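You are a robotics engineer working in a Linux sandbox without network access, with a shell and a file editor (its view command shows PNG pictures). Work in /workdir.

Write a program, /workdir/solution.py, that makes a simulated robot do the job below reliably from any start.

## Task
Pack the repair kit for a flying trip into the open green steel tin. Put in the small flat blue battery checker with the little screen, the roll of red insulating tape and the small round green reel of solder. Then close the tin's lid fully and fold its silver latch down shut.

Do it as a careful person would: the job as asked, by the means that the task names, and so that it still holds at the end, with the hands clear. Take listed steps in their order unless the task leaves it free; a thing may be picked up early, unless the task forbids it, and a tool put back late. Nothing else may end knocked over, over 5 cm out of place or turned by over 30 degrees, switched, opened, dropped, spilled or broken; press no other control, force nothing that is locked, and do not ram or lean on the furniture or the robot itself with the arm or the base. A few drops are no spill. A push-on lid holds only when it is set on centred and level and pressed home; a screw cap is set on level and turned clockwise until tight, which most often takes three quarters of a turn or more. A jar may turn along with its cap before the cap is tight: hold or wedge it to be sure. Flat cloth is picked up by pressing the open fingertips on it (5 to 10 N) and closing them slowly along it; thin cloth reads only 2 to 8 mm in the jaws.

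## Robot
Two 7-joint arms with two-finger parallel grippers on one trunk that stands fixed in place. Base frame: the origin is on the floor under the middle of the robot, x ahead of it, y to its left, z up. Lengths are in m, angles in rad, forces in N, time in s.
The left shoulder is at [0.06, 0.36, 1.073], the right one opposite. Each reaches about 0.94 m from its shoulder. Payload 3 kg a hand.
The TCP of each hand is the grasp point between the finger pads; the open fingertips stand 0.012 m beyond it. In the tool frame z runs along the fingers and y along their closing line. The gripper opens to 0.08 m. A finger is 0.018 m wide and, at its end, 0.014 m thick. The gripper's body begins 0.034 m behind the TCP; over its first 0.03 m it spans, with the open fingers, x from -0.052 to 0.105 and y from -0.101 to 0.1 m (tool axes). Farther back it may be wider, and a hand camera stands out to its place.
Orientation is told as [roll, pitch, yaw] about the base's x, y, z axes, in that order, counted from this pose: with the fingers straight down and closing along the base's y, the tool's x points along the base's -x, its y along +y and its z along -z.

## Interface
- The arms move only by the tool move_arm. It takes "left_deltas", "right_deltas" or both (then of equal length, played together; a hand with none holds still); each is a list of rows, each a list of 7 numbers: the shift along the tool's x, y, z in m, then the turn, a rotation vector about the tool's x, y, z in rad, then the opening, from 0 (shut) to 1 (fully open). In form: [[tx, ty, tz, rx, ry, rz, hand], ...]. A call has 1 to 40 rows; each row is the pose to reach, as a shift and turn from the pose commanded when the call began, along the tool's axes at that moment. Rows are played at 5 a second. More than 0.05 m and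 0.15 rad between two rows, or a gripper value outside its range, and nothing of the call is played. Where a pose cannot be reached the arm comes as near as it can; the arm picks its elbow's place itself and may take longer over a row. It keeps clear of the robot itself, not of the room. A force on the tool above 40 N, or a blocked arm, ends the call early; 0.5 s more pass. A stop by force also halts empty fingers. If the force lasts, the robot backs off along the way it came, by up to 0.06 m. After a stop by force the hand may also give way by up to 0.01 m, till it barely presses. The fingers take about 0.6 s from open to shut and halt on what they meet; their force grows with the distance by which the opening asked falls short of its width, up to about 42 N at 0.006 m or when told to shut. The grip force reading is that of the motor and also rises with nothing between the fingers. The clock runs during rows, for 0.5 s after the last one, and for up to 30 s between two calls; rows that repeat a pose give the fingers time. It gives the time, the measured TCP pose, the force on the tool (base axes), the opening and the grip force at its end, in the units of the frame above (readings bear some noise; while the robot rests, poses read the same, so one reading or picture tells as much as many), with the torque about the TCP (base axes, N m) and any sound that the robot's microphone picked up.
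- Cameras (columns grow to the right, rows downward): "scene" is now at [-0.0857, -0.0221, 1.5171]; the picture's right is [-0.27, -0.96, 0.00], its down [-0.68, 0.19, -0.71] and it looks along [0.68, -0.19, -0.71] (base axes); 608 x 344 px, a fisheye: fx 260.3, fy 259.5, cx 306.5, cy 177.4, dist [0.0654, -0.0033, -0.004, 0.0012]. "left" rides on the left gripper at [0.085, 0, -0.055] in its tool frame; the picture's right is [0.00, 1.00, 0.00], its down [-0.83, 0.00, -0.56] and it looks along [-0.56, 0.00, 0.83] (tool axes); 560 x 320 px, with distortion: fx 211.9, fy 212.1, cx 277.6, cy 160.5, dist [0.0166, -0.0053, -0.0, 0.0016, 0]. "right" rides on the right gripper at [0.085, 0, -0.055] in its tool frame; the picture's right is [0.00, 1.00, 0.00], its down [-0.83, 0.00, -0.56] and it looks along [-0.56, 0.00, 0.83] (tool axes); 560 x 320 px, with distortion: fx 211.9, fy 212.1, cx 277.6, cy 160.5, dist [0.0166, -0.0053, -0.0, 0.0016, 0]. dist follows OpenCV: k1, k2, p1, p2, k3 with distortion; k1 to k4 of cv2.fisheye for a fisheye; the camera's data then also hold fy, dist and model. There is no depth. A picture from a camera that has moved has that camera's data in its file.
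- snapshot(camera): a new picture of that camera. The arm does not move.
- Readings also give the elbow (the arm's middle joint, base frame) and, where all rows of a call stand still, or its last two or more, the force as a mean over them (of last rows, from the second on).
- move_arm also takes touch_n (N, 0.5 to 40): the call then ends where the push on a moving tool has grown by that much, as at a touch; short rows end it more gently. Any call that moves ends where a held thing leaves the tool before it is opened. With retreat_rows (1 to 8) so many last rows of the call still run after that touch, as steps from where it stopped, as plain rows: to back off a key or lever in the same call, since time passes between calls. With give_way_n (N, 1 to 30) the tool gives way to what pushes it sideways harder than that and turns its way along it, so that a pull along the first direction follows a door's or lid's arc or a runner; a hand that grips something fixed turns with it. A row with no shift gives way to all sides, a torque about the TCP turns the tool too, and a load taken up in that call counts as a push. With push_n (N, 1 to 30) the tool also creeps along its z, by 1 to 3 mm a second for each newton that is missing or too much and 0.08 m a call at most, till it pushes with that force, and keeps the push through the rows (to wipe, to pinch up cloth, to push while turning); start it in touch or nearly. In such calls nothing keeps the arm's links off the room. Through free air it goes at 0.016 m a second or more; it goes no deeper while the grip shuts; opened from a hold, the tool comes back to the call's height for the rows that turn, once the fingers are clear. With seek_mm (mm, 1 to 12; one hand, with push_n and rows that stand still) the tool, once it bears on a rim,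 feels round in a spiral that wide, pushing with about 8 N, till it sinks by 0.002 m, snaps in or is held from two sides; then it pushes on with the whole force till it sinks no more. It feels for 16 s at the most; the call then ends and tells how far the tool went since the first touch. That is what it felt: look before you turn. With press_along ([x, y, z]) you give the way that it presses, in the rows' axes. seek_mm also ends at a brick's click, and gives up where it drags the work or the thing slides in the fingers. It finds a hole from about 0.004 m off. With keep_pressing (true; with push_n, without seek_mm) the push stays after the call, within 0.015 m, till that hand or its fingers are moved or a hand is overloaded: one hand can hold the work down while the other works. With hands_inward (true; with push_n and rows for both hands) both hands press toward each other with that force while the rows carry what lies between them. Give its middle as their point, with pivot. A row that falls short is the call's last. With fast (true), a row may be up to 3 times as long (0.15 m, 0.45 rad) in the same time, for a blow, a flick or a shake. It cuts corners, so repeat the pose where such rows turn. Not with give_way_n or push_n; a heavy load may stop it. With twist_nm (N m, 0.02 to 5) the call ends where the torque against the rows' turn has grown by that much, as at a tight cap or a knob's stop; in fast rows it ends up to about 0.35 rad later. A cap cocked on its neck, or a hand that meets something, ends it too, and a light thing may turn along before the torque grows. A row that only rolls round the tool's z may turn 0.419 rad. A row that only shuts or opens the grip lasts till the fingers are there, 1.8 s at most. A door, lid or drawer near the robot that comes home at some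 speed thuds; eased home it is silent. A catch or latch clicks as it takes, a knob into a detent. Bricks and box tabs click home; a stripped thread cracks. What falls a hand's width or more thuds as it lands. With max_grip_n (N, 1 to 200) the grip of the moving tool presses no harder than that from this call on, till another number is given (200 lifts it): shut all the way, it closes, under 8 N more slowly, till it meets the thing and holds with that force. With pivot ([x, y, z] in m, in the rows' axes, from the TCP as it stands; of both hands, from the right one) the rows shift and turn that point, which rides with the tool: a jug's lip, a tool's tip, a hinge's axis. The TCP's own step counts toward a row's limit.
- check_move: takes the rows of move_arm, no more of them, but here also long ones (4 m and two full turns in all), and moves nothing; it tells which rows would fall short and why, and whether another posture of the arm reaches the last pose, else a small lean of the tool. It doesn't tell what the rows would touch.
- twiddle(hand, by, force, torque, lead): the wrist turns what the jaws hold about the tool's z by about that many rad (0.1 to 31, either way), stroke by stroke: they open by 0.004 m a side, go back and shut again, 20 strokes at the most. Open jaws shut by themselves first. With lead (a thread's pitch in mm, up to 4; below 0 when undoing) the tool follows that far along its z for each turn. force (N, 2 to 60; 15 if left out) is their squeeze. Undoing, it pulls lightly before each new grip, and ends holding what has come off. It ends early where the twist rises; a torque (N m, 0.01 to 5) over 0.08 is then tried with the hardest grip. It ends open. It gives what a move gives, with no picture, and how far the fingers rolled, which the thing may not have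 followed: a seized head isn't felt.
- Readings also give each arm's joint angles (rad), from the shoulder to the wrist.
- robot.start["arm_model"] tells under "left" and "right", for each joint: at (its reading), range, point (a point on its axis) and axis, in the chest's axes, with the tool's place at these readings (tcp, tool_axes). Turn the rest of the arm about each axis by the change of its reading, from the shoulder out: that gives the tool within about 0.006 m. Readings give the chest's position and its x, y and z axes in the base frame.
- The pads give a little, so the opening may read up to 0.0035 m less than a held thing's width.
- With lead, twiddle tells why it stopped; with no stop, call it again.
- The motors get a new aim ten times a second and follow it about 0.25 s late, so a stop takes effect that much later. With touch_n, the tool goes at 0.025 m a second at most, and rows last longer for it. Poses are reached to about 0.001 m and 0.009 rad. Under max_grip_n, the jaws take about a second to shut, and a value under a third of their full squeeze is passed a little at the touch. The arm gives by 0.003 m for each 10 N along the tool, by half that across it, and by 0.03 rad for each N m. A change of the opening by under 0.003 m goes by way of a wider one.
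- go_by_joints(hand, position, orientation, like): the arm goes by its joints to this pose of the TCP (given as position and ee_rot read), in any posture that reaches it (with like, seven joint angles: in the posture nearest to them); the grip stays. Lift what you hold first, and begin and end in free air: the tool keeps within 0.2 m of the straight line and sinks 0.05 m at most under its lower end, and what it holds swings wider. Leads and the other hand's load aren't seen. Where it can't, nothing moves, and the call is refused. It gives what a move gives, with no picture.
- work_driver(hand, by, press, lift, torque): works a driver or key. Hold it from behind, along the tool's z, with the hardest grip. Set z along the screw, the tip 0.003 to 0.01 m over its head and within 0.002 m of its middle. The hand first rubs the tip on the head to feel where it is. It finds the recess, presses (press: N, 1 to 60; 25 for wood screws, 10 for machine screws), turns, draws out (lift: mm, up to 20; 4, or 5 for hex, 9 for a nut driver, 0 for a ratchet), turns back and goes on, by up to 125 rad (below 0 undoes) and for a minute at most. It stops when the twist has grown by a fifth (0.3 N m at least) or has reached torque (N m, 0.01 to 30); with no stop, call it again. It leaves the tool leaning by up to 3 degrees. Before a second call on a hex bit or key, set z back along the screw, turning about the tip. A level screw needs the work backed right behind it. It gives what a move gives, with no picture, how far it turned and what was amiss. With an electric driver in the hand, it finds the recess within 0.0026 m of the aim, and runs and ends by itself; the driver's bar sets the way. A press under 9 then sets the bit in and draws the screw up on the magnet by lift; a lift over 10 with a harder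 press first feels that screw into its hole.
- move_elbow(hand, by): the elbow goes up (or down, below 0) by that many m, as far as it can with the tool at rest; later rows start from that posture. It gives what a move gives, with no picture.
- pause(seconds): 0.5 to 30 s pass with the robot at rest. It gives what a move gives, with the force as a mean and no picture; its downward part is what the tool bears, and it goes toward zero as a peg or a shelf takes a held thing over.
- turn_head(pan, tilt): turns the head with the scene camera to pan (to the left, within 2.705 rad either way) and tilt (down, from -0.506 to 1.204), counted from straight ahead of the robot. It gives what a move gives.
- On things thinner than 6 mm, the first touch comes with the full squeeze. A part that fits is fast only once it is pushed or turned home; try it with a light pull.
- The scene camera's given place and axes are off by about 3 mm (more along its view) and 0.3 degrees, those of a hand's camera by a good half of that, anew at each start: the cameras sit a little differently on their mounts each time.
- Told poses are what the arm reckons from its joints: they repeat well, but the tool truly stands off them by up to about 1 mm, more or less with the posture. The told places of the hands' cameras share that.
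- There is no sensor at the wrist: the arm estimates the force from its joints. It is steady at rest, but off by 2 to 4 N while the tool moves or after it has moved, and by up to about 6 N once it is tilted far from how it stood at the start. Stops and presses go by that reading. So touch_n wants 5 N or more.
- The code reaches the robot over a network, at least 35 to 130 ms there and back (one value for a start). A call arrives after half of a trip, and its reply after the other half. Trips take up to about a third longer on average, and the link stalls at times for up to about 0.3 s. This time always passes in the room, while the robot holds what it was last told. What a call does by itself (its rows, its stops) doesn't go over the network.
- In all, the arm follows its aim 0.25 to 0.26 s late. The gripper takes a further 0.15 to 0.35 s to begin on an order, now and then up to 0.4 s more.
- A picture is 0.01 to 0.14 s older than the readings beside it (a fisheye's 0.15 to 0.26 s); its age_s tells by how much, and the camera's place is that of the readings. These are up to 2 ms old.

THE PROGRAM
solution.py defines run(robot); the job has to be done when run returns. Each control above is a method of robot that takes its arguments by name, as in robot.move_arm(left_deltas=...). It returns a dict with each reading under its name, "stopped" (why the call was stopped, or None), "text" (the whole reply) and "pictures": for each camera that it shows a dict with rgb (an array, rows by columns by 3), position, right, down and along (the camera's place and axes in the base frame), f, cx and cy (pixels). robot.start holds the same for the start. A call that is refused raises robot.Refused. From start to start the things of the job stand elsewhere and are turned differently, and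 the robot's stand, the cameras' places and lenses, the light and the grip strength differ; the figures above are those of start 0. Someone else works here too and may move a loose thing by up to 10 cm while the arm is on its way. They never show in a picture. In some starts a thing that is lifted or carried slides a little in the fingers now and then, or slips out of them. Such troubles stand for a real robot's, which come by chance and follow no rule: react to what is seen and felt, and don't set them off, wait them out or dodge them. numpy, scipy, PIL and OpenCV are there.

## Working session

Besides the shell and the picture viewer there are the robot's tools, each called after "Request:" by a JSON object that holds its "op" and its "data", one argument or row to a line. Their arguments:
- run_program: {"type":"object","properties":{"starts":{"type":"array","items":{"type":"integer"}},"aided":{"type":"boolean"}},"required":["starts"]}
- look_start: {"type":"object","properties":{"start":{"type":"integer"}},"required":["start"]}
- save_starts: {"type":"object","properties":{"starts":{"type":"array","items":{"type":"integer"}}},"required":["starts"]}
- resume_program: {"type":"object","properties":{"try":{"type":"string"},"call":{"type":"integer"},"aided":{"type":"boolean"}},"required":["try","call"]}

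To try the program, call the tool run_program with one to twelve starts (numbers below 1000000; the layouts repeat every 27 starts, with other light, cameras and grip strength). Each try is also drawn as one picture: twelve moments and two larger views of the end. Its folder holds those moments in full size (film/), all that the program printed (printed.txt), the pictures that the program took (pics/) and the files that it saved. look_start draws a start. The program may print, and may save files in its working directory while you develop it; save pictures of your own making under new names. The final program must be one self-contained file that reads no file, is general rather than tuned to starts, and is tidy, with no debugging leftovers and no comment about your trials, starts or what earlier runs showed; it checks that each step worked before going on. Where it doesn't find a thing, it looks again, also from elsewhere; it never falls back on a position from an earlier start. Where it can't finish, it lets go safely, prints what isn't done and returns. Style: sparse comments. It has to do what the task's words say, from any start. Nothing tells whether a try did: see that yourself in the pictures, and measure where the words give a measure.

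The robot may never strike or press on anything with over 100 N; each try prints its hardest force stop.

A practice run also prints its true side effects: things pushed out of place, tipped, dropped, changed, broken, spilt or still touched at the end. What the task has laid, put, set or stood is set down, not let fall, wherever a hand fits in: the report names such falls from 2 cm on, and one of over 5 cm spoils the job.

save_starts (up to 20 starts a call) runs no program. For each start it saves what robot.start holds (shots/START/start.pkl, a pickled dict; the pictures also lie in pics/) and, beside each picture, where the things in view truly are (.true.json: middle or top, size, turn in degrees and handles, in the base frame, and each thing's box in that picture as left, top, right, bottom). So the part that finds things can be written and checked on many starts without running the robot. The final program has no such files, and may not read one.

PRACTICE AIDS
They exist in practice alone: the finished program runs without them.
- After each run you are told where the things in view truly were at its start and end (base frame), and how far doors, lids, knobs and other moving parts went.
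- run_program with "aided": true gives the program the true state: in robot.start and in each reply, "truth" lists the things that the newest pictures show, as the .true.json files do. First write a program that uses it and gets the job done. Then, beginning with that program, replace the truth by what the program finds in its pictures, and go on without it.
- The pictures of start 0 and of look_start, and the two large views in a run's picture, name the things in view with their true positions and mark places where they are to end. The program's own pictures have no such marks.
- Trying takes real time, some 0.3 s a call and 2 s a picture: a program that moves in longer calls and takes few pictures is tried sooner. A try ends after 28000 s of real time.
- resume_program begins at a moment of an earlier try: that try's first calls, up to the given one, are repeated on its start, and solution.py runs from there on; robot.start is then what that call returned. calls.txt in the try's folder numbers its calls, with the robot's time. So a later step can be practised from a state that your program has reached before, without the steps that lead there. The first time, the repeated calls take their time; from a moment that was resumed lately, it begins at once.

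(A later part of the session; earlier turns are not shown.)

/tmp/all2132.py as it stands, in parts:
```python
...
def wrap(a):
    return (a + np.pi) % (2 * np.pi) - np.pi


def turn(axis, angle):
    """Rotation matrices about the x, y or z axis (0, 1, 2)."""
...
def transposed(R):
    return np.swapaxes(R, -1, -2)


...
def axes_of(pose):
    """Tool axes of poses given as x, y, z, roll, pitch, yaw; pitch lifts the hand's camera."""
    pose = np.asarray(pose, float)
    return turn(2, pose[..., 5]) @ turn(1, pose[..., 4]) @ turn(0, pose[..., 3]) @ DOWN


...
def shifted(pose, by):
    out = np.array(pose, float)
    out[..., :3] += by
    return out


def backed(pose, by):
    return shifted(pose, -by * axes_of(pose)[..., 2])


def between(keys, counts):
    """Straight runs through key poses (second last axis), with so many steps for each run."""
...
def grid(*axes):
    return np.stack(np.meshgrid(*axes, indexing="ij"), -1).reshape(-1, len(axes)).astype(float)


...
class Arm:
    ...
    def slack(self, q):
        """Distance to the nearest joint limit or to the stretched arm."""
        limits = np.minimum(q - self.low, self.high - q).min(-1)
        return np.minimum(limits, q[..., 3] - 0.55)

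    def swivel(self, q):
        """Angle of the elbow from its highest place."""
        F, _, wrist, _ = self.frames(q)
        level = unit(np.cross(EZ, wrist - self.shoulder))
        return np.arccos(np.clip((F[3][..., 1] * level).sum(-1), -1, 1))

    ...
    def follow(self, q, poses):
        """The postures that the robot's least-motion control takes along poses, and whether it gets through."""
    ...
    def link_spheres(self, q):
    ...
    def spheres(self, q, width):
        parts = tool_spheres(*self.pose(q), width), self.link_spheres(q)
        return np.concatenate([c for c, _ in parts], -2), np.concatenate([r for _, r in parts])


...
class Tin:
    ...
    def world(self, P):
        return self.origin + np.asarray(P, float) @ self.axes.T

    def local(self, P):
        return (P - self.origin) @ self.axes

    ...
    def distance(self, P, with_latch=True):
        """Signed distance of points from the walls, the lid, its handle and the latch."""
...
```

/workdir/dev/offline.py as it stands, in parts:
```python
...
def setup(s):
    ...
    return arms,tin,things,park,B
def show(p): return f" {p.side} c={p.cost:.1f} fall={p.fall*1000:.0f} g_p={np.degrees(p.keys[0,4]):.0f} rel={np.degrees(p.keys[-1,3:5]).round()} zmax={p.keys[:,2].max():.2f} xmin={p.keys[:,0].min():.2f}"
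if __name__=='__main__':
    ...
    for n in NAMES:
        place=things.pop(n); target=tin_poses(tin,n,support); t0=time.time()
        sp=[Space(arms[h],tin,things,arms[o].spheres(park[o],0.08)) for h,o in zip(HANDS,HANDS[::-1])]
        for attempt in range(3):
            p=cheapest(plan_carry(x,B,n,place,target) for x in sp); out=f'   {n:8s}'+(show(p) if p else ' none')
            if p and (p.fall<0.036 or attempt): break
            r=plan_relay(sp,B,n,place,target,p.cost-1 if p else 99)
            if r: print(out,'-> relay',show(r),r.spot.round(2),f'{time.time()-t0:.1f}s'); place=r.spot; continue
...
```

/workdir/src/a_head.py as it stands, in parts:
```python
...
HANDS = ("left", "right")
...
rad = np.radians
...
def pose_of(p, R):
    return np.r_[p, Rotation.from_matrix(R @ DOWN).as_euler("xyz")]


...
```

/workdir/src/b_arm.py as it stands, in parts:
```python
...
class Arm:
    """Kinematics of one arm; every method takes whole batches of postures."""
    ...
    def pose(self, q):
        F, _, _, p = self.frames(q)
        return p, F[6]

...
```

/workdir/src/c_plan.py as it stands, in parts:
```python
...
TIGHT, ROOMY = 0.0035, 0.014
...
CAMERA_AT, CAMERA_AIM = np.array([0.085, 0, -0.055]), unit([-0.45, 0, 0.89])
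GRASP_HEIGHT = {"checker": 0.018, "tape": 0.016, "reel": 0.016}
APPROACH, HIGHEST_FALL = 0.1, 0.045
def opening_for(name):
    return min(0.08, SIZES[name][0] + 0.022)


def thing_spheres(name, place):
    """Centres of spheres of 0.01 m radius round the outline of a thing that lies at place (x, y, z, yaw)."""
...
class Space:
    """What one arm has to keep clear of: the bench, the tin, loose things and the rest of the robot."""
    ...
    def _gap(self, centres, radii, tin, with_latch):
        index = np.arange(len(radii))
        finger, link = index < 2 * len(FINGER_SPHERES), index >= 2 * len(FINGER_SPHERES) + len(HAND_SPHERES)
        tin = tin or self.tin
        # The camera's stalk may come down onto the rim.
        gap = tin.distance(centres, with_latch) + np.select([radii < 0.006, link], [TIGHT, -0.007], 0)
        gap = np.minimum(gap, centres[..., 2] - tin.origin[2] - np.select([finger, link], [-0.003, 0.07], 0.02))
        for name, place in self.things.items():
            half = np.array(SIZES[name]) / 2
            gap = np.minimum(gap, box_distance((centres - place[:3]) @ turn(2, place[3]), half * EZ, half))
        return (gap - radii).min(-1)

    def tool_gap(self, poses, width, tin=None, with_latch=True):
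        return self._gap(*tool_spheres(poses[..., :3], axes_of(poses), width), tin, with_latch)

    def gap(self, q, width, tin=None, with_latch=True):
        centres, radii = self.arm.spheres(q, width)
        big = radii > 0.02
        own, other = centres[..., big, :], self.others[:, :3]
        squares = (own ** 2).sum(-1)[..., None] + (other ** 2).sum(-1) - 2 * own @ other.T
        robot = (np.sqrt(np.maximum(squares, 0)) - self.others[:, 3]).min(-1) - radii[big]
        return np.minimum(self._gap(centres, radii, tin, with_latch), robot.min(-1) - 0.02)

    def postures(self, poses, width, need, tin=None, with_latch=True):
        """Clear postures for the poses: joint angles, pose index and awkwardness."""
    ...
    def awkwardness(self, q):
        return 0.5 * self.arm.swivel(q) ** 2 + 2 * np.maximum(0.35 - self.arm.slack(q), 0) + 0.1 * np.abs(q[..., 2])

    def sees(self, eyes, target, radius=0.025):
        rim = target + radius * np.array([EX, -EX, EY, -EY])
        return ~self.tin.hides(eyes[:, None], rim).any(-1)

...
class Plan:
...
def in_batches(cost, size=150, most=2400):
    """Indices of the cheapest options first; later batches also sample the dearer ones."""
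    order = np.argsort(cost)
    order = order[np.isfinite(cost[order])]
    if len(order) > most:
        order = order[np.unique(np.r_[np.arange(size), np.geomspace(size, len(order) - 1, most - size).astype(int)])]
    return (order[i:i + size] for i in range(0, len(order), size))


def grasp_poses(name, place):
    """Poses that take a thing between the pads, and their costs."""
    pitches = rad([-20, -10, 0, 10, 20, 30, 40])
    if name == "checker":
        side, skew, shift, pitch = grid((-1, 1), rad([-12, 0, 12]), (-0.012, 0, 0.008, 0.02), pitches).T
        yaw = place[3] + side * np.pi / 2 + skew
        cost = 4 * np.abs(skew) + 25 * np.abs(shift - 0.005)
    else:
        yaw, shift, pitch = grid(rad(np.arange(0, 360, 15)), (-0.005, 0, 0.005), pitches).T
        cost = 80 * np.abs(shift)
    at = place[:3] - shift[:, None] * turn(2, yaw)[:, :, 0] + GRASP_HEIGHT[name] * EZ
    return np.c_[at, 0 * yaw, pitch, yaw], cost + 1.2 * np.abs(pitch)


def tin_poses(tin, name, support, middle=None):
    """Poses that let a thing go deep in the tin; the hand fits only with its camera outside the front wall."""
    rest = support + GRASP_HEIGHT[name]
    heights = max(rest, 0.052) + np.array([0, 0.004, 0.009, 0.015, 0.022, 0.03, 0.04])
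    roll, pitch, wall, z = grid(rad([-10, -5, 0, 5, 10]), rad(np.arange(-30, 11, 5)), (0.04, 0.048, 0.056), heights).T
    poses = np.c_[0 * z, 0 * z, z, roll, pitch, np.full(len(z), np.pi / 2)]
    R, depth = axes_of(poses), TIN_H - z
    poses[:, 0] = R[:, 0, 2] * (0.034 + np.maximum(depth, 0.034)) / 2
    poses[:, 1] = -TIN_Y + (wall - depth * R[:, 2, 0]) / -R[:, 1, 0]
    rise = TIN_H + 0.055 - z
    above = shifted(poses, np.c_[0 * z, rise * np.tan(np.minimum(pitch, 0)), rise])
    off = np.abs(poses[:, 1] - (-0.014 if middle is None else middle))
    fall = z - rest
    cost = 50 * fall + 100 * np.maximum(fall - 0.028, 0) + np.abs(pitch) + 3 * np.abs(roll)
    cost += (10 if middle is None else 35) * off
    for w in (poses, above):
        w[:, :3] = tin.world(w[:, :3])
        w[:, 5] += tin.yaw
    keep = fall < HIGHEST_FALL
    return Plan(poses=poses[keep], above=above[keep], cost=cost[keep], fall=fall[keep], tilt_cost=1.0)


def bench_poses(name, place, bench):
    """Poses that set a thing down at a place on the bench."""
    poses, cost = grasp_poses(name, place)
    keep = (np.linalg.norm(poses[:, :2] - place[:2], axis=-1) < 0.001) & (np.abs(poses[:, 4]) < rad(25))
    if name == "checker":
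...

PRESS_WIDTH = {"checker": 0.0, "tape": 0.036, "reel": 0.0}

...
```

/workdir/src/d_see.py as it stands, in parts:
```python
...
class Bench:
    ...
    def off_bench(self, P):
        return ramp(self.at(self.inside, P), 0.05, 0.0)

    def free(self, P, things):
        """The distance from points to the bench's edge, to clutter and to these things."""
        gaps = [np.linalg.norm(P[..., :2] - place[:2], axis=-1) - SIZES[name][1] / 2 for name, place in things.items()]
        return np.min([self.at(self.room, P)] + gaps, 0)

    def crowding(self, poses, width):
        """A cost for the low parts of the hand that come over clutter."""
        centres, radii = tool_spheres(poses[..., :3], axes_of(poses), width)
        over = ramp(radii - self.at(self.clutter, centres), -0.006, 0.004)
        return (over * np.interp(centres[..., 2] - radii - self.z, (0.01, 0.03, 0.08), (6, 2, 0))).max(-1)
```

```bash
cd /workdir; cat > /tmp/dbg.py <<'E'
import sys; sys.path.insert(0,'dev')
from offline import *
for s in map(int,sys.argv[1:]):
    arms,tin,things,park,B=setup(s)
    for h,o in zip(HANDS,HANDS[::-1]):
        sp=Space(arms[h],tin,{},arms[o].spheres(park[o],0.08))
        for z0 in (.052,.056,.06,.064,.068,.072):
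            x,yaw,roll,pitch,wall,z=grid((-.004,0,.004),rad([-4,0,4]),rad([-9,-6,-3,0,3,6,9]),rad(np.arange(-27,13,3)),(.038,.042,.047,.052),[z0]).T
            poses=np.c_[0*z,0*z,z,roll,pitch,yaw+np.pi/2]; R,depth=axes_of(poses),TIN_H-z
            poses[:,0]=x+R[:,0,2]*(0.034+depth)/2; poses[:,1]=-TIN_Y+(wall-depth*R[:,2,0])/-R[:,1,0]
            loc=poses.copy(); poses[:,:3]=tin.world(poses[:,:3]); poses[:,5]+=tin.yaw
            tg=sp.tool_gap(poses,.08); use=np.flatnonzero(tg>TIGHT)
            if not len(use): print(s,h,z0,'tool'); continue
            q,i=arms[h].postures(poses[use],0.04); i=use[i]
            if not len(q): print(s,h,z0,'no ik'); continue
            c,r=arms[h].link_spheres(q); d=tin.distance(c)-r; g=d.min(-1); k=g.argmax()
            print(s,h,z0,len(use),f'link gap {g[k]*1000:.0f} sphere {d[k].argmin()} at',tin.local(c[k,d[k].argmin()]).round(2),'tool',round(tg[i[k]]*1000,1),'pose',(loc[i[k],:2]*1000).round(),np.degrees(loc[i[k],3:]).round(),'swivel',np.degrees(arms[h].swivel(q[k])).round(),'slack',arms[h].slack(q[k]).round(2),'q',q[k].round(2),'n>10',(g>.0105).sum())
E
export OMP_NUM_THREADS=1; python3 /tmp/dbg.py 17 8 > /tmp/o1 2>&1 & OMP_NUM_THREADS=1 python3 /tmp/dbg.py 20 19 > /tmp/o2 2>&1; wait; cat /tmp/o1 /tmp/o2
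```

```text
17 left 0.052 98 link gap -24 sphere 3 at [-0.12  0.08  0.27] tool 5.0 pose [ -3. -27.] [ 3.  0. 90.] swivel 76.0 slack 0.18 q [ 1.45  1.28 -1.55  1.73  1.34  1.53 -3.47] n>10 0
17 left 0.056 178 link gap -10 sphere 0 at [-0.04  0.04  0.27] tool 4.9 pose [  3. -18.] [-3. -6. 90.] swivel 95.0 slack 0.18 q [ 1.38  1.54 -1.75  1.63  1.45  1.83 -3.47] n>10 0
17 left 0.06 273 link gap 2 sphere 0 at [0.   0.03 0.28] tool 3.7 pose [ -3. -10.] [  3. -12.  90.] swivel 37.0 slack 0.42 q [ 1.19  0.75 -1.04  1.64  0.74  1.38 -3.23] n>10 0
17 left 0.064 399 link gap 11 sphere 0 at [0.01 0.02 0.29] tool 4.4 pose [-5. -7.] [  6. -15.  90.] swivel 36.0 slack 0.42 q [ 1.15  0.74 -1.01  1.62  0.76  1.44 -3.23] n>10 7
17 left 0.068 586 link gap 21 sphere 0 at [0.01 0.02 0.29] tool 3.7 pose [-12.  -3.] [  9. -18.  90.] swivel 43.0 slack 0.38 q [ 1.18  0.83 -1.12  1.57  0.89  1.57 -3.27] n>10 80
17 left 0.072 716 link gap 27 sphere 3 at [-0.08  0.05  0.32] tool 4.0 pose [-12.  -0.] [  9. -21.  90.] swivel 46.0 slack 0.38 q [ 1.16  0.87 -1.15  1.52  0.92  1.67 -3.27] n>10 373
17 right 0.052 98 link gap -36 sphere 1 at [-0.08  0.06  0.24] tool 3.7 pose [  6. -31.] [-6.  6. 90.] swivel 69.0 slack 0.47 q [-0.06  1.26  1.36  1.25 -1.27  1.34 -1.95] n>10 0
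17 right 0.056 178 link gap -35 sphere 2 at [0.04 0.07 0.28] tool 4.2 pose [  6. -18.] [-6. -6. 90.] swivel 60.0 slack 0.54 q [ 1.25  1.17 -1.2   1.09  1.18  1.53 -2.83] n>10 0
17 right 0.06 273 link gap -20 sphere 2 at [0.05 0.06 0.29] tool 3.7 pose [  1. -10.] [  0. -12.  86.] swivel 96.0 slack 0.24 q [ 1.16  1.49 -1.74  0.87  1.7   1.94 -2.71] n>10 0
17 right 0.064 399 link gap -13 sphere 2 at [-0.03  0.05  0.29] tool 4.8 pose [ 0. -7.] [  0. -15.  90.] swivel 66.0 slack 0.23 q [ 0.2   1.27  1.25  0.78 -0.91  1.71 -2.15] n>10 0
17 right 0.068 586 link gap -4 sphere 2 at [-0.03  0.05  0.3 ] tool 4.0 pose [ 1. -3.] [  0. -18.  86.] swivel 64.0 slack 0.17 q [ 0.23  1.26  1.2   0.72 -0.83  1.74 -2.11] n>10 0
17 right 0.072 716 link gap 5 sphere 2 at [-0.03  0.04  0.31] tool 5.9 pose [ 5. -0.] [ -6. -21.  90.] swivel 48.0 slack 0.26 q [ 0.23  1.14  0.94  0.81 -0.47  1.61 -2.23] n>10 0
8 left 0.052 98 link gap 70 sphere 10 at [-0.04 -0.04  0.26] tool 5.0 pose [  0. -27.] [ 0.  0. 90.] swivel 60.0 slack 0.2 q [ 0.98  1.26 -1.13  0.75  1.04  1.52  1.29] n>10 899
8 left 0.056 178 link gap 77 sphere 0 at [-0.08 -0.06  0.26] tool 6.6 pose [  0. -23.] [ 0. -3. 90.] swivel 65.0 slack 0.19 q [ 1.    1.29 -1.22  0.74  1.08  1.54  1.29] n>10 1696
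8 left 0.06 273 link gap 79 sphere 1 at [-0.07 -0.1   0.26] tool 7.0 pose [  0. -19.] [ 0. -6. 90.] swivel 55.0 slack 0.2 q [ 0.97  1.22 -1.04  0.75  0.84  1.47  1.33] n>10 2644
8 left 0.064 399 link gap 83 sphere 1 at [-0.07 -0.11  0.26] tool 6.6 pose [  0. -19.] [ 0. -6. 90.] swivel 56.0 slack 0.19 q [ 0.97  1.22 -1.06  0.74  0.86  1.49  1.33] n>10 3864
8 left 0.068 586 link gap 86 sphere 10 at [-0.04 -0.05  0.27] tool 6.2 pose [  0. -20.] [ 0. -6. 90.] swivel 75.0 slack 0.15 q [ 1.01  1.35 -1.39  0.7   1.19  1.59  1.29] n>10 5723
8 left 0.072 716 link gap 88 sphere 1 at [-0.07 -0.11  0.27] tool 6.2 pose [  0. -17.] [ 0. -9. 90.] swivel 62.0 slack 0.16 q [ 0.99  1.26 -1.16  0.71  0.9   1.52  1.33] n>10 7052
8 right 0.052 98 link gap 79 sphere 10 at [-0.   -0.05  0.26] tool 3.7 pose [ -6. -31.] [ 6.  6. 90.] swivel 13.0 slack 0.68 q [ 0.19  0.77  0.32  1.23 -0.19  1.31 -0.47] n>10 2251
8 right 0.056 178 link gap 82 sphere 10 at [-0.01 -0.05  0.27] tool 5.6 pose [ -3. -31.] [ 3.  6. 90.] swivel 25.0 slack 0.7 q [ 0.01  0.82  0.61  1.25 -0.45  1.33 -0.35] n>10 4411
8 right 0.06 273 link gap 85 sphere 10 at [-0.   -0.05  0.27] tool 6.5 pose [ -0. -31.] [ 0.  6. 90.] swivel 89.0 slack 0.28 q [-0.3   1.44  1.66  1.2  -1.49  1.8  -0.07] n>10 7126
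8 right 0.064 399 link gap 89 sphere 10 at [-0.   -0.06  0.27] tool 6.8 pose [ -5. -27.] [ 6.  3. 90.] swivel 24.0 slack 0.7 q [ 0.01  0.81  0.6   1.25 -0.37  1.3  -0.39] n>10 10663
8 right 0.068 586 link gap 93 sphere 10 at [-0.   -0.06  0.28] tool 3.6 pose [ -5. -30.] [ 6.  3. 90.] swivel 19.0 slack 0.72 q [ 0.06  0.76  0.5   1.27 -0.28  1.28 -0.43] n>10 16075
8 right 0.072 716 link gap 96 sphere 10 at [ 0.   -0.06  0.28] tool 4.0 pose [ -3. -30.] [ 3.  3. 90.] swivel 51.0 slack 0.71 q [-0.26  1.02  1.11  1.26 -0.85  1.43 -0.19] n>10 19981
20 left 0.052 98 link gap -24 sphere 2 at [0.11 0.05 0.25] tool 4.0 pose [ -6. -27.] [ 6.  0. 90.] swivel 80.0 slack 0.36 q [-0.35  1.36  1.51  1.33 -1.36  1.46 -1.51] n>10 0
20 left 0.056 178 link gap -11 sphere 2 at [0.09 0.04 0.27] tool 5.0 pose [  0. -18.] [ 0. -6. 90.] swivel 88.0 slack 0.28 q [-0.28  1.45  1.63  1.19 -1.37  1.67 -1.55] n>10 0
20 left 0.06 273 link gap 4 sphere 2 at [0.09 0.03 0.28] tool 3.7 pose [  1. -10.] [  0. -12.  86.] swivel 100.0 slack 0.17 q [-0.24  1.56  1.79  1.12 -1.44  1.79 -1.63] n>10 0
20 left 0.064 399 link gap 13 sphere 2 at [0.08 0.02 0.29] tool 4.7 pose [ 3. -7.] [ -3. -15.  90.] swivel 98.0 slack 0.2 q [-0.2   1.53  1.77  1.04 -1.37  1.83 -1.59] n>10 5
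20 left 0.068 586 link gap 22 sphere 2 at [0.07 0.02 0.3 ] tool 5.2 pose [ 5. -3.] [ -6. -18.  90.] swivel 99.0 slack 0.2 q [-0.13  1.52  1.79  0.92 -1.35  1.9  -1.63] n>10 55
20 left 0.072 716 link gap 30 sphere 2 at [0.08 0.01 0.3 ] tool 3.8 pose [1. 0.] [ -3. -21.  94.] swivel 92.0 slack 0.25 q [-0.21  1.48  1.68  1.01 -1.18  1.77 -1.55] n>10 273
20 right 0.052 98 link gap -22 sphere 0 at [0.02 0.05 0.26] tool 4.0 pose [  6. -27.] [-6.  0. 90.] swivel 36.0 slack 0.1 q [ 0.92  1.01 -0.76  1.01  0.74  1.37 -3.55] n>10 0
20 right 0.056 178 link gap -6 sphere 0 at [0.02 0.04 0.27] tool 4.2 pose [  6. -18.] [-6. -6. 90.] swivel 54.0 slack 0.1 q [ 0.94  1.19 -1.05  0.81  0.99  1.63 -3.55] n>10 0
20 right 0.06 273 link gap 1 sphere 0 at [0.03 0.03 0.28] tool 6.4 pose [  0. -15.] [ 0. -9. 90.] swivel 78.0 slack 0.1 q [ 0.95  1.36 -1.42  0.7   1.26  1.79 -3.55] n>10 0
20 right 0.064 399 link gap 3 sphere 0 at [0.05 0.03 0.28] tool 4.9 pose [-5. -7.] [  6. -12.  90.] swivel 62.0 slack 0.12 q [ 0.93  1.26 -1.17  0.67  0.9   1.74 -3.51] n>10 0
20 right 0.068 586 link gap 4 sphere 0 at [0.04 0.03 0.28] tool 6.6 pose [-5. -8.] [  6. -12.  90.] swivel 52.0 slack 0.1 q [ 0.89  1.2  -0.98  0.65  0.72  1.71 -3.47] n>10 0
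20 right 0.072 716 link gap 5 sphere 0 at [0.05 0.03 0.29] tool 3.6 pose [-5.  6.] [  6. -15.  90.] swivel 60.0 slack 0.12 q [ 0.93  1.23 -1.12  0.67  0.83  1.79 -3.51] n>10 0
19 left 0.052 98 link gap 27 sphere 0 at [-0.09  0.    0.25] tool 5.0 pose [  3. -27.] [-3.  0. 90.] swivel 95.0 slack 0.14 q [ 1.5   1.56 -1.73  1.57  1.54  1.68  1.93] n>10 66
19 left 0.056 178 link gap 40 sphere 0 at [-0.06 -0.01  0.27] tool 4.2 pose [ -6. -18.] [ 6. -6. 90.] swivel 86.0 slack 0.1 q [ 1.42  1.41 -1.63  1.44  1.36  1.79  1.97] n>10 238
19 left 0.06 273 link gap 54 sphere 0 at [-0.07 -0.02  0.27] tool 3.7 pose [ -3. -10.] [  3. -12.  90.] swivel 95.0 slack 0.1 q [ 1.4   1.52 -1.75  1.39  1.38  1.89  1.97] n>10 505
19 left 0.064 399 link gap 60 sphere 0 at [-0.08 -0.03  0.27] tool 4.8 pose [ 0. -7.] [  0. -15.  90.] swivel 96.0 slack 0.1 q [ 1.4   1.53 -1.75  1.38  1.32  1.87  1.97] n>10 836
19 left 0.068 586 link gap 68 sphere 0 at [-0.08 -0.03  0.28] tool 5.7 pose [ 0. -3.] [  0. -18.  90.] swivel 100.0 slack 0.1 q [ 1.38  1.56 -1.8   1.33  1.32  1.93  1.97] n>10 1402
19 left 0.072 716 link gap 75 sphere 0 at [-0.08 -0.04  0.28] tool 3.8 pose [-1.  0.] [  3. -21.  86.] swivel 95.0 slack 0.14 q [ 1.35  1.5  -1.74  1.27  1.22  1.94  1.93] n>10 1998
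19 right 0.052 98 link gap 54 sphere 2 at [-0.14 -0.02  0.25] tool 4.0 pose [  6. -27.] [-6.  0. 90.] swivel 73.0 slack 0.46 q [-0.41  1.27  1.49  1.61 -1.34  1.4  -0.83] n>10 415
19 right 0.056 178 link gap 66 sphere 2 at [-0.13 -0.04  0.26] tool 4.9 pose [  3. -18.] [-3. -6. 90.] swivel 95.0 slack 0.18 q [-0.4   1.55  1.72  1.57 -1.51  1.61 -0.83] n>10 1011
19 right 0.06 273 link gap 74 sphere 10 at [-0.03 -0.08  0.26] tool 3.7 pose [ -3. -10.] [  3. -12.  90.] swivel 96.0 slack 0.17 q [-0.38  1.56  1.73  1.5  -1.37  1.64 -0.87] n>10 1971
19 right 0.064 399 link gap 78 sphere 10 at [-0.03 -0.08  0.26] tool 6.9 pose [ -3. -11.] [  3. -12.  90.] swivel 96.0 slack 0.17 q [-0.37  1.56  1.75  1.49 -1.38  1.65 -0.87] n>10 3271
19 right 0.068 586 link gap 81 sphere 10 at [-0.01 -0.09  0.26] tool 3.7 pose [-12.  -8.] [  9. -15.  90.] swivel 82.0 slack 0.36 q [-0.36  1.37  1.57  1.44 -1.07  1.57 -0.95] n>10 5500
19 right 0.072 716 link gap 85 sphere 10 at [-0.01 -0.09  0.27] tool 4.0 pose [-12.  -9.] [  9. -15.  90.] swivel 94.0 slack 0.21 q [-0.35  1.51  1.72  1.42 -1.23  1.69 -0.91] n>10 7621
```

```bash
cd /workdir; python3 - <<'E'
p='src/c_plan.py'; s=open(p).read()
a=s.index("def grasp_poses"); b=s.index("PRESS_WIDTH =")
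s=s[:a]+'''def grasp_poses(name, place):
    """Poses that take a thing between the pads, and their costs."""
    pitches = rad([-20, -10, 0, 10, 20, 30, 38])
    if name == "checker":
        side, skew, shift, pitch = grid((-1, 1), rad([-12, 0, 12]), (-0.022, -0.008, 0, 0.012, 0.025), pitches).T
        yaw = place[3] + side * np.pi / 2 + skew
        cost = 4 * np.abs(skew) + 25 * np.abs(shift)
    else:
        yaw, shift, pitch = grid(rad(np.arange(0, 360, 15)), [0], pitches).T
        cost = 0 * shift
    at = place[:3] - shift[:, None] * turn(2, yaw)[:, :, 0] + GRASP_HEIGHT[name] * EZ
    return np.c_[at, 0 * yaw, pitch, yaw], cost + 1.2 * np.abs(pitch)


def tin_target(tin, name, pile):
    """Poses that let a thing go deep in the tin; the hand fits only with its camera outside the front wall."""
    rest = pile[2] - tin.origin[2] + GRASP_HEIGHT[name]
    heights = max(rest + 0.003, 0.052) + np.array([0, 0.004, 0.008, 0.012, 0.016, 0.021, 0.027])
    roll, pitch, wall, z = grid(rad([-8, -4, 0, 4, 8]), rad(np.arange(-24, 10, 3)), (0.04, 0.046, 0.052, 0.058), heights).T
    poses = np.c_[0 * z, 0 * z, z, roll, pitch, np.full(len(z), np.pi / 2 + tin.yaw)]
    R, depth = tin.axes.T @ axes_of(poses), TIN_H - z
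    x = R[:, 0, 2] * (0.034 + np.maximum(depth, 0.034)) / 2
    y = -TIN_Y + (wall - depth * R[:, 2, 0]) / -R[:, 1, 0]
    poses[:, :3] = tin.world(np.c_[x, y, z])
    ways_out = np.c_[0 * z, np.tan(np.minimum(pitch, 0)), 1 + 0 * z] @ tin.axes.T
    cost = np.abs(pitch) + 4 * np.abs(roll) + (5 if pile[2] - tin.origin[2] < 0.01 else 30) * np.abs(y - tin.local(pile)[1])
    return Plan(poses=poses, ways_out=ways_out, cost=cost, rest=pile[2], rim=tin.origin[2] + TIN_H, tilt_cost=0.7)


def bench_target(bench, name, place):
    """Poses that set a thing down at a place on the bench."""
    poses, cost = grasp_poses(name, place)
    keep = (np.linalg.norm(poses[:, :2] - place[:2], axis=-1) < 0.001) & (np.abs(poses[:, 4]) < rad(35))
    if name == "checker":
        keep &= np.abs(np.cos(poses[:, 5] - place[3])) < 0.01
    poses = shifted(poses[keep], 0.002 * EZ)
    cost = cost[keep] + bench.crowding(poses, opening_for(name))
    return Plan(poses=poses, ways_out=np.tile(EZ, (len(poses), 1)), cost=cost, rest=place[2], rim=place[2] + TIN_H,
                tilt_cost=30.0)


def risen(poses, ways, z):
    return shifted(poses, ways * (z - poses[:, 2])[:, None])


def spread(order, head, tail):
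    """The first few of a ranking and a thinning sample of the rest."""
    if len(order) <= head + tail:
        return order
    return order[np.unique(np.r_[np.arange(head), np.geomspace(head, len(order) - 1, tail).astype(int)])]


def plan_entries(space, name, target):
    """The target's poses that this arm can go down to, each with a posture."""
    arm, width = space.arm, opening_for(name)
    above = risen(target.poses, target.ways_out, target.rim + 0.045)
    reachable = np.unique(arm.postures(above, 0.15)[1])
    q, index, awkward = space.postures(target.poses[reachable], width, TIGHT)
    index = reachable[index]
    cost = target.cost[index] + awkward
    keep = spread(np.argsort(cost + 80 * target.poses[index, 2]), 300, 500)
    path, ok = arm.follow(q[keep], between(np.stack([target.poses, above], 1)[index[keep]], [4]))
    keep = spread(keep[ok & (space.gap(path, width) > TIGHT).all(-1)], 15, 60)
    return Plan(q=q[keep], poses=target.poses[index[keep]], ways_out=target.ways_out[index[keep]], cost=cost[keep],
                rest=target.rest, rim=target.rim, tilt_cost=target.tilt_cost)


def plan_grasps(space, bench, name, place):
    """The grasps that this arm can take while its camera sees the thing: poses, postures and costs."""
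    width = opening_for(name)
    grasps, cost = grasp_poses(name, place)
    hovers = backed(grasps, APPROACH)
    fine = space.tool_gap(hovers, width) > 0.008
    fine &= space.sees(hovers[:, :3] + axes_of(hovers) @ CAMERA_AT, place[:3] + 0.02 * EZ)
    grasps, cost = grasps[fine], cost[fine] + bench.crowding(grasps[fine], width)
    q, index, awkward = space.postures(grasps, width, TIGHT + 0.002)
    order = np.argsort(awkward)
    best = order[np.unique(index[order], return_index=True)[1]]
    return grasps[index[best]], q[best], cost[index[best]] + 0.5 * awkward[best]


CARRY_STEPS = (4, 5, 6, 6, 3, 4)
CARRY_NEED = np.r_[[TIGHT] * 5, 0.006, 0.009, [ROOMY] * 14, 0.012, 0.01, 0.008, [TIGHT] * 5]
WAYS = 11


def carry_keys(tin, goal, above, grasp, way):
    """Key poses from the release back to the grasp, by one of several ways round or over the lid."""
    hover = backed(grasp, APPROACH)
    top = shifted(hover, np.maximum(above[:, 2:3] - hover[:, 2:3], 0) * EZ)
    a, b = above + (top - above) / 3, above + (top - above) * 2 / 3
    start, end = tin.local(above[:, :3]), tin.local(top[:, :3])
    corners = {1: ((0, -0.13), None), 2: ((0.235, -0.04), None), 3: ((-0.235, -0.04), None),
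               4: ((0.235, -0.04), (0.22, 0.17)), 5: ((-0.235, -0.04), (-0.22, 0.17))}
    for k, (first, second) in corners.items():
        on = way == k
        a[on] = above[on]
        a[on, :2] = tin.world([*first, 0])[:2]
        b[on] = (a[on] + top[on]) / 2
        if second:
            b[on, :2] = tin.world([*second, 0])[:2]
    for k, (sideways, height) in enumerate(((0, 0.17), (0.07, 0.17), (-0.07, 0.17), (0.11, 0.13), (-0.11, 0.13)), 6):
        on = way == k
        level = np.maximum(start[on, 2:], end[on, 2:]) + height
        a[on], b[on] = above[on], top[on]
        a[on, :3] = tin.world(start[on] * [0.5, 1, 0] * (start[on, 1:2] < 0.07) + sideways * EX + level * EZ)
        b[on, :3] = tin.world(end[on] * [0.5, 0, 0] + [sideways, 0.18, 0] + level * EZ)
    return np.stack([goal, above, a, b, top, hover, grasp], 1)


def plan_carry(space, bench, name, place, entries):
    """The cheapest way for this arm to take a thing to one of the entries, or None."""
    arm, tin, width = space.arm, space.tin, opening_for(name)
    grasps, gq, grasp_cost = plan_grasps(space, bench, name, place)
    if not len(gq) or not len(entries.q):
        return None
    # The closing jaws turn the thing square to them.
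    load = np.array([thing_spheres(name, np.r_[place[:3], yaw + np.pi / 2]) for yaw in grasps[:, 5]])
    load = (load - grasps[:, None, :3]) @ axes_of(grasps)

    r, g = grid(np.arange(len(entries.q)), np.arange(len(gq))).astype(int).T
    held = entries.poses[r, None, :3] + load[g] @ transposed(axes_of(entries.poses))[r]
    drop, fall = held[..., 2].min(-1) - 0.01 - entries.rest, held[..., 2].mean(-1) - 0.01 - entries.rest
    # The wrist must not wind past its stop, which settles the direction of the turn.
    swing = (gq[g, 6] - entries.q[r, 6]) * -arm.sign[6]
    swing += wrap(grasps[g, 5] - entries.poses[r, 5] - swing)
    pair_cost = entries.cost[r] + grasp_cost[g] + entries.tilt_cost * np.abs(grasps[g, 4] - entries.poses[r, 4])
    pair_cost += 30 * fall + 150 * np.maximum(fall - 0.031, 0) + 25 * drop + 0.15 * np.abs(swing)
    fine = np.flatnonzero((drop > 0) & (fall < HIGHEST_FALL) & (tin.distance(held).min(-1) > 0.01 + TIGHT))
    pair, way = grid(spread(fine[np.argsort(pair_cost[fine])], 100, 1000), np.arange(WAYS)).astype(int).T
    r, g = r[pair], g[pair]

    goal, grasp = entries.poses[r], grasps[g]
    grasp[:, 5] = goal[:, 5] + swing[pair]
    hang = goal[:, 2] - drop[pair] - entries.rest
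    keys = carry_keys(tin, goal, risen(goal, entries.ways_out[r], entries.rim + hang + 0.03), grasp, way)
    track = between(keys[:, 1:5, :3], (3, 3, 3))
    length = np.linalg.norm(np.diff(keys[..., :3], axis=1), axis=-1).sum(-1)
    cost = pair_cost[pair] + 1.5 * length + 5 * bench.off_bench(track).mean(-1)
    cost[tin.distance(track).min(-1) < 0.035] = np.inf

    for batch in in_batches(cost):
        poses = between(keys[batch], CARRY_STEPS)
        held = poses[:, :, None, :3] + load[g[batch], None] @ transposed(axes_of(poses))
        ok = (tin.distance(held).min(-1) - 0.01 > CARRY_NEED).all(-1)
        batch, poses = batch[ok], poses[ok]
        path, ok = arm.follow(entries.q[r[batch]], poses)
        batch, path = batch[ok], path[ok]
        ok = (space.gap(path, width) > CARRY_NEED).all(-1)
        if ok.any():
            batch, path = batch[ok], path[ok]
            total = cost[batch] + 0.5 * space.awkwardness(path).max(-1)
            k = total.argmin()
            return Plan(side=arm.side, cost=total[k], keys=keys[batch[k], ::-1].copy(), load=load[g[batch[k]]],
                        fall=fall[pair[batch[k]]], drop=drop[pair[batch[k]]], start=path[k, -1 - CARRY_STEPS[-1]], spot=None)
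    return None


def cheapest(plans):
    return min(filter(None, plans), key=lambda plan: plan.cost, default=None)


def reach_cost(space, poses, width):
    """For each pose, how awkward it is to reach; without end where it cannot be done."""
    _, index, awkward = space.postures(poses.reshape(-1, 6), width, TIGHT)
    cost = np.full(poses.size // 6, np.inf)
    np.minimum.at(cost, index, awkward)
    return cost.reshape(poses.shape[:-1])


def plan_relay(spaces, bench, name, place, entries, limit):
    """A carry to a bare spot from which the thing goes into the tin for less than the limit, or None."""
    tin, things, width = spaces[0].tin, spaces[0].things, opening_for(name)
    spots = tin.origin + grid(*[np.arange(-0.48, 0.49, 0.04)] * 2, [0])
    room = np.minimum(bench.free(spots, things), tin.distance(spots + 0.02 * EZ) - 0.01)
    spots, room = spots[room > 0.052], room[room > 0.052]
    poses = np.zeros((len(spots), 16, 6))
    poses[..., :3], poses[..., 4:] = spots[:, None] + 0.02 * EZ, grid((0, 0.3), tin.yaw + np.arange(8) * np.pi / 4)
    reach = [np.sort(reach_cost(space, poses, width))[:, :3].mean(-1) for space in spaces]
    firsts = [i for i, space in enumerate(spaces) if len(plan_grasps(space, bench, name, place)[0])]
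    seconds = [j for j in (0, 1) if len(entries[j].q)]
    remote = 2 * np.linalg.norm(spots - tin.world([0, -0.15, 0]), axis=-1) + 10 * np.maximum(0.08 - room, 0)
    turns = (0, 1, -1, 2) if name == "checker" else (0,)
    options = [(reach[i][k] + reach[j][k] + entries[j].cost.min() + remote[k] + 0.15 * abs(n), i, j, k, n)
               for i in firsts for j in seconds for k in range(len(spots)) for n in turns]
    tried, best = [], None
    for cost, i, j, k, n in sorted(options):
        if not np.isfinite(cost) or len(tried) > (8 if best else 30):
            break
        if any((i, j, n) == other and np.linalg.norm(spots[k] - at) < 0.07 for other, at in tried):
            continue
        tried.append(((i, j, n), spots[k]))
        spot = np.r_[spots[k], tin.yaw + n * np.pi / 4]
        onward = plan_carry(spaces[j], bench, name, spot, entries[j])
        if onward and onward.cost < limit:
            plan = plan_carry(spaces[i], bench, name, place, plan_entries(spaces[i], name, bench_target(bench, name, spot)))
            if plan:
                plan.spot, plan.cost = spot, onward.cost + 0.5 * plan.cost
                best = cheapest([best, plan])
    return best


'''+s[b:]
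s=s.replace('''    order = np.argsort(cost)
    order = order[np.isfinite(cost[order])]
    if len(order) > most:
        order = order[np.unique(np.r_[np.arange(size), np.geomspace(size, len(order) - 1, most - size).astype(int)])]
''','''    order = np.argsort(cost)
    order = spread(order[np.isfinite(cost[order])], size, most - size)
''')
s=s.replace("[-0.003, 0.07], 0.02)","[-0.003, 0.07], 0.012)")
open(p,'w').write(s)
p='dev/offline.py'; s=open(p).read()
s=s.replace("target=tin_poses(tin,n,support)","target=tin_target(tin,n,tin.world([0,-.014,support]))")
s=s.replace("        for attempt in range(3):","        en=[plan_entries(x,n,target) for x in sp]\n        for attempt in range(3):")
s=s.replace("plan_carry(x,B,n,place,target) for x in sp","plan_carry(x,B,n,place,e) for x,e in zip(sp,en)").replace("plan_relay(sp,B,n,place,target","plan_relay(sp,B,n,place,en").replace("fall={p.fall*1000:.0f}","fall={p.fall*1000:.0f}/{p.drop*1000:.0f}")
open(p,'w').write(s)
E
export OMP_NUM_THREADS=1; python3 dev/offline.py 2 3 8 16 17 > /tmp/o1 2>&1 & OMP_NUM_THREADS=1 python3 dev/offline.py 19 20 22 23 24 > /tmp/o2 2>&1; wait; cat /tmp/o1 /tmp/o2
```

```text
start 2 yaw 11
   checker  left c=9.1 fall=38/29 g_p=-10 rel=[-4.  3.] zmax=1.22 xmin=0.55 (no better relay) 27.1s
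   tape     right c=2.3 fall=12/12 g_p=0 rel=[0. 0.] zmax=1.08 xmin=0.56 2.2s
   reel     right c=1.3 fall=3/1 g_p=0 rel=[ 0. -9.] zmax=1.08 xmin=0.59 2.6s
start 3 yaw 1
   checker  none -> drag left 1.3 [  0. -20. 315.] [ 0.78  0.42  0.9  -1.99] 20.7s
   checker  left c=4.1 fall=23/14 g_p=-10 rel=[0. 6.] zmax=1.27 xmin=0.66 21.1s
   tape     left c=1.9 fall=16/16 g_p=0 rel=[0. 0.] zmax=1.08 xmin=0.61 2.7s
   reel     left c=1.3 fall=3/3 g_p=0 rel=[0. 0.] zmax=1.08 xmin=0.72 1.8s
start 8 yaw -34
   checker  left c=5.5 fall=38/35 g_p=0 rel=[-8.  0.] zmax=1.26 xmin=0.68 (no better relay) 12.7s
   tape     right c=1.9 fall=16/16 g_p=0 rel=[0. 0.] zmax=1.08 xmin=0.73 1.9s
   reel     right c=1.0 fall=3/3 g_p=0 rel=[0. 0.] zmax=1.08 xmin=0.73 2.1s
start 16 yaw -164
   checker  left c=4.6 fall=30/30 g_p=0 rel=[0. 0.] zmax=1.08 xmin=0.64 2.6s
   tape     right c=2.8 fall=12/12 g_p=10 rel=[0. 9.] zmax=1.25 xmin=0.61 2.6s
   reel     right c=3.5 fall=12/4 g_p=38 rel=[-4.  3.] zmax=1.26 xmin=0.61 3.1s
start 17 yaw 87
   checker  none -> drag left 0.6 [  0.   0. 315.] [0.63 0.42 0.9  1.64] 20.9s
   checker  none -> drag left 0.3 [ 0.  0. 90.] [0.64 0.37 0.9  1.64] 42.3s
   checker  none -> drag left 0.4 [  0.   0. 315.] [0.75 0.37 0.9  1.64] 62.0s
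   checker  none 62.0s
   tape     none -> relay  right c=4.3 fall=2/2 g_p=0 rel=[0. 0.] zmax=1.08 xmin=0.67 [ 0.67 -0.13  0.9   1.52] 5.1s
   tape     left c=3.8 fall=29/19 g_p=10 rel=[  0. -18.] zmax=1.09 xmin=0.63 5.5s
   reel     left c=3.1 fall=12/4 g_p=20 rel=[  0. -15.] zmax=1.09 xmin=0.64 2.6s
start 19 yaw 25
   checker  none -> drag left 0.2 [  0.   0. 315.] [ 0.64  0.31  0.9  -1.1 ] 28.2s
   checker  right c=13.0 fall=44/24 g_p=30 rel=[ 0. -6.] zmax=1.10 xmin=0.36 29.8s
   tape     right c=2.4 fall=12/12 g_p=0 rel=[0. 0.] zmax=1.08 xmin=0.64 2.6s
   reel     right c=1.4 fall=3/1 g_p=0 rel=[ 0. -9.] zmax=1.08 xmin=0.64 3.2s
start 20 yaw 128
   checker  none -> drag left 0.2 [ 0.  0. 60.] [ 0.69  0.39  0.9  -3.09] 15.7s
   checker  none -> drag left 0.2 [  0.   0. 105.] [ 0.7   0.34  0.9  -3.09] 30.9s
   checker  none -> drag left 0.2 [  0.   0. 270.] [ 0.69  0.39  0.9  -3.09] 45.9s
   checker  none 45.9s
   tape     none -> relay  left c=6.7 fall=2/2 g_p=-20 rel=[  0. -20.] zmax=1.25 xmin=0.61 [0.7  0.26 0.9  2.23] 7.3s
   tape     left c=5.0 fall=28/22 g_p=0 rel=[  4. -18.] zmax=1.09 xmin=0.70 7.6s
   reel     none -> drag right 0.2 [  0.   0. 150.] [ 0.69 -0.36  0.9  -0.47] 2.0s
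   reel     none -> drag right 0.2 [  0.   0. 270.] [ 0.74 -0.34  0.9  -0.47] 3.2s
   reel     none -> drag right 0.2 [  0.   0. 150.] [ 0.69 -0.36  0.9  -0.47] 4.5s
   reel     none 4.5s
start 22 yaw 13
   checker  right c=10.0 fall=32/11 g_p=38 rel=[0. 0.] zmax=1.10 xmin=0.36 3.2s
   tape     right c=2.0 fall=16/16 g_p=0 rel=[0. 0.] zmax=1.08 xmin=0.62 2.5s
   reel     right c=1.4 fall=3/3 g_p=0 rel=[0. 0.] zmax=1.08 xmin=0.59 3.3s
start 23 yaw 12
   checker  right c=8.0 fall=21/8 g_p=-20 rel=[0. 3.] zmax=1.24 xmin=0.55 2.7s
   tape     right c=1.9 fall=12/12 g_p=0 rel=[0. 0.] zmax=1.08 xmin=0.72 2.6s
   reel     right c=1.8 fall=3/3 g_p=-10 rel=[ 0. -9.] zmax=1.08 xmin=0.72 2.2s
start 24 yaw 155
   checker  left c=4.0 fall=26/15 g_p=-20 rel=[0. 0.] zmax=1.10 xmin=0.67 2.0s
   tape     left c=5.3 fall=12/5 g_p=20 rel=[0. 0.] zmax=1.26 xmin=0.58 2.2s
   reel     none -> relay  right c=4.7 fall=2/2 g_p=0 rel=[0. 0.] zmax=1.08 xmin=0.63 [ 0.63 -0.13  0.9   2.71] 7.7s
   reel     left c=4.2 fall=3/3 g_p=-10 rel=[ 0. -9.] zmax=1.25 xmin=0.56 8.7s
```

```bash
cd /workdir; cat src/a_head.py src/b_arm.py > solution.py; cat >> solution.py <<'E'

def run(robot):
    rng=np.random.default_rng(1)
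    for side in HANDS:
        arm=Arm(side,robot.start); q=np.array(robot.start[side+'_joint angles']); t=0
        print(side,arm.low,arm.high)
        n=0
        while n<9:
            g=q+rng.normal(size=7)*rng.choice([0.1,0.3,0.6])
            line=np.linspace(q,g,12); p,R=arm.pose(line)
            if arm.slack(g)<0.1 or arm.swivel(g)>rad(95) or p[:,2].min()<1.27 or p[:,2].max()>1.5 or R[:,2,2].max()>-0.6 or p[:,0].max()>.62 or p[:,0].min()<.3 or (-arm.inward*p[:,1]).min()<0.22 or np.abs(p[:,1]).max()>.55: continue
            n+=1; pose=pose_of(p[-1],R[-1])
            try: r=robot.go_by_joints(hand=side,position=pose[:3].tolist(),orientation=pose[3:].tolist(),like=g.tolist())
            except robot.Refused as e: print('refused',e,(g-q).round(2)); continue
            got=np.array(r[side+'_joint angles'])
            print('dq',np.abs(g-q).max().round(2),'dist',np.linalg.norm(p[0]-p[-1]).round(2),'dt',round(r['time_s']-t,1),'qerr',(got-g).round(3),'perr',((r[side+'_position']-p[-1])*1000).round(1),'fk',((arm.pose(got)[0]-r[side+'_position'])*1000).round(1),r['stopped'],list(r.get('pictures',{})),r[side+'_wrist_force'])
            q=got; t=r['time_s']
        print(r['text'])
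        r=robot.move_arm(**{side+'_deltas':[[0,0,-0.01,0,0,0,1]]}); print(list(r.get('pictures',{})),r[side+'_position'],pose[:3]-.01*R[-1][:,2])
    r=robot.snapshot(camera='left'); print(r.keys())
E
```

```text
(no output)
```

Request:
{"op": "run_program", "data": {
  "starts": [1],
  "aided": true
}}

```text
start 1: the simulator could not run this start; take another
```

Request:
{"op": "run_program", "data": {
  "starts": [0],
  "aided": true
}}

```text
start 0: the simulator could not run this start; take another
```

```bash
cd /workdir; ls -la --time-style=full-iso runs | tail -5; for d in $(ls runs | tail -2); do echo $d; ls runs/$d; tail -5 runs/$d/printed.txt 2>/dev/null | cut -c1-250; done; ps aux --sort=-%cpu | head -5 | cut -c1-160
python3 - <<'E'
import pickle
for s in (1,0):
    st=pickle.load(open(f'/workdir/shots/{s}/start.pkl','rb')); print(s,'start y of the hands:',st['left_position'][1],st['right_position'][1],'(the loop needed |y| >= 0.22 all along the line)')
E
```

```text
drwxr-xr-x  4 agent agent 4096 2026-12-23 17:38:04.913094237 +0000 008_start1
drwxr-xr-x  4 agent agent 4096 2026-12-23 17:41:25.629102703 +0000 009_start1
drwxr-xr-x  4 agent agent 4096 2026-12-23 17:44:11.373109694 +0000 010_start1
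drwxr-xr-x  4 agent agent 4096 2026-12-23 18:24:19.337211258 +0000 011_start1
drwxr-xr-x  4 agent agent 4096 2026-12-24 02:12:24.374395838 +0000 012_start0
011_start1
pics
printed.txt
solution.py
left [-2.86234 -1.72788 -2.86234  0.10472 -2.86234 -0.57596 -3.64774] [2.86234 1.72788 2.86234 3.03687 2.86234 3.12414 2.07694]
012_start0
pics
printed.txt
solution.py
chest position: [-0.0001, -0.0001, 1.0729]
chest axes: [[1.0, -0.0002, 0.0001], [0.0002, 1.0, 0.0], [-0.0001, 0.0, 1.0]]
head pan, tilt: [-0.274, 0.785]
[] [0.4451, 0.4917, 1.2793] [0.44495955 0.49150724 1.27930898]
right [-2.86234 -1.72788 -2.86234  0.10472 -2.86234 -0.57596 -3.64774] [2.86234 1.72788 2.86234 3.03687 2.86234 3.12414 2.07694]
USER       PID %CPU %MEM    VSZ   RSS TTY      STAT START   TIME COMMAND
root         1  0.1  0.3  64416 12400 ?        S<Ll Dec23   1:57 /process_api --firecracker-init --addr 0.0.0.0:2024 --max-ws-buffer-size 32768 --block-local-co
root      2514  0.0  0.0      0     0 ?        I    09:59   0:00 [kdamond.0]
root        41  0.0  0.0      0     0 ?        S    Dec23   0:13 [kcompactd0]
1 start y of the hands: 0.0816 -0.3113 (the loop needed |y| >= 0.22 all along the line)
0 start y of the hands: 0.2275 -0.0787 (the loop needed |y| >= 0.22 all along the line)
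```

```bash
cd /workdir; cut -c1-230 runs/012_start0/printed.txt | head -30; echo "def run(robot): pass" > solution.py; for d in runs/00[6-9]* runs/010*; do echo $d $(wc -l < $d/calls.txt) calls $(ls $d/pics/*.png | wc -l) pics $(( $(stat -c %Y $d/film.png) - $(stat -c %Y $d/solution.py) )) s; done
```

```text
left [-2.86234 -1.72788 -2.86234  0.10472 -2.86234 -0.57596 -3.64774] [2.86234 1.72788 2.86234 3.03687 2.86234 3.12414 2.07694]
dq 0.22 dist 0.1 dt 1.1 qerr [-0.002  0.003  0.003 -0.003 -0.002  0.006 -0.   ] perr [-0.1 -0.4 -0.5] fk [-0.2  0.4  0.4] None [] [0.3, -1.0, -0.4]
dq 0.37 dist 0.2 dt 1.3 qerr [-0.026  0.005  0.019 -0.006  0.011  0.005 -0.007] perr [ 0.4  0.2 -0. ] fk [-0.2 -0.3 -0.1] None [] [0.6, -0.3, -2.0]
dq 0.27 dist 0.11 dt 1.2 qerr [-0.038  0.     0.03   0.003  0.011 -0.    -0.009] perr [-0.6 -0.3 -0.1] fk [ 0.   0.4 -0.2] None [] [0.2, -0.8, -1.2]
dq 0.12 dist 0.03 dt 1.1 qerr [ 0.096 -0.004 -0.087  0.003 -0.013 -0.001  0.015] perr [-0.6  0.5 -0.1] fk [-0.1  0.3 -0.8] None [] [-0.6, -2.3, -1.2]
dq 0.08 dist 0.07 dt 1.0 qerr [ 0.021 -0.002 -0.019  0.003 -0.    -0.002 -0.   ] perr [ 0.3 -0.  -0.2] fk [-0.5 -0.1 -0.4] None [] [1.4, -0.9, -1.5]
dq 0.49 dist 0.2 dt 1.4 qerr [-0.032  0.004  0.02   0.003  0.008 -0.006 -0.01 ] perr [0.4 0.3 0.1] fk [-0.3 -0.3  0.3] None [] [-0.1, -1.6, -1.0]
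dq 0.14 dist 0.09 dt 1.1 qerr [-0.026  0.005  0.022  0.001  0.004 -0.    -0.007] perr [-0.5 -0.6 -0.1] fk [ 0.5 -0.4  0. ] None [] [0.4, -0.5, -0.1]
dq 1.01 dist 0.12 dt 2.1 qerr [-0.012  0.009  0.004 -0.003  0.005  0.007 -0.005] perr [-0.  -0.3  0.1] fk [-0.3 -0.2 -0.4] None [] [-0.4, -1.2, -1.5]
dq 0.32 dist 0.16 dt 1.2 qerr [-0.118 -0.019  0.131  0.005 -0.003 -0.005  0.017] perr [-0.  -0.2  0. ] fk [-0.1 -0.6 -0.1] None [] [-1.8, -0.1, -0.6]
time_s: 11.5
left_position: [0.4391, 0.4883, 1.2718]
left_ee_rot: [-0.702, -0.141, -1.255]
left_wrist_force: [-1.8, -0.1, -0.6]
left_ft_torque: [0.22, -0.08, 0.18]
left_width: 0.08
left_finger_force: 0.1
left_joint angles: [0.702, 0.03, -1.096, 1.517, 0.105, 2.32, -1.669]
left_elbow: [0.144, 0.386, 1.388]
right_position: [0.3261, -0.0789, 1.4533]
right_ee_rot: [0.0, 0.0, -0.002]
right_wrist_force: [1.0, 0.2, -0.1]
right_ft_torque: [-0.08, 0.12, 0.11]
right_width: 0.08
right_finger_force: 0.0
right_joint angles: [0.681, -0.239, 0.096, 1.295, 0.026, 2.086, 0.789]
right_elbow: [0.0589, -0.351, 1.3989]
chest position: [-0.0001, -0.0001, 1.0729]
chest axes: [[1.0, -0.0002, 0.0001], [0.0002, 1.0, 0.0], [-0.0001, 0.0, 1.0]]
head pan, tilt: [-0.274, 0.785]
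runs/006_start1 14 calls 8 pics -1798047167 s
runs/007_start1 37 calls 23 pics -1798047280 s
runs/008_start1 42 calls 26 pics -1798047434 s
runs/009_start1 60 calls 3 pics -1798047577 s
runs/010_start1 16 calls 8 pics -1798047816 s
```

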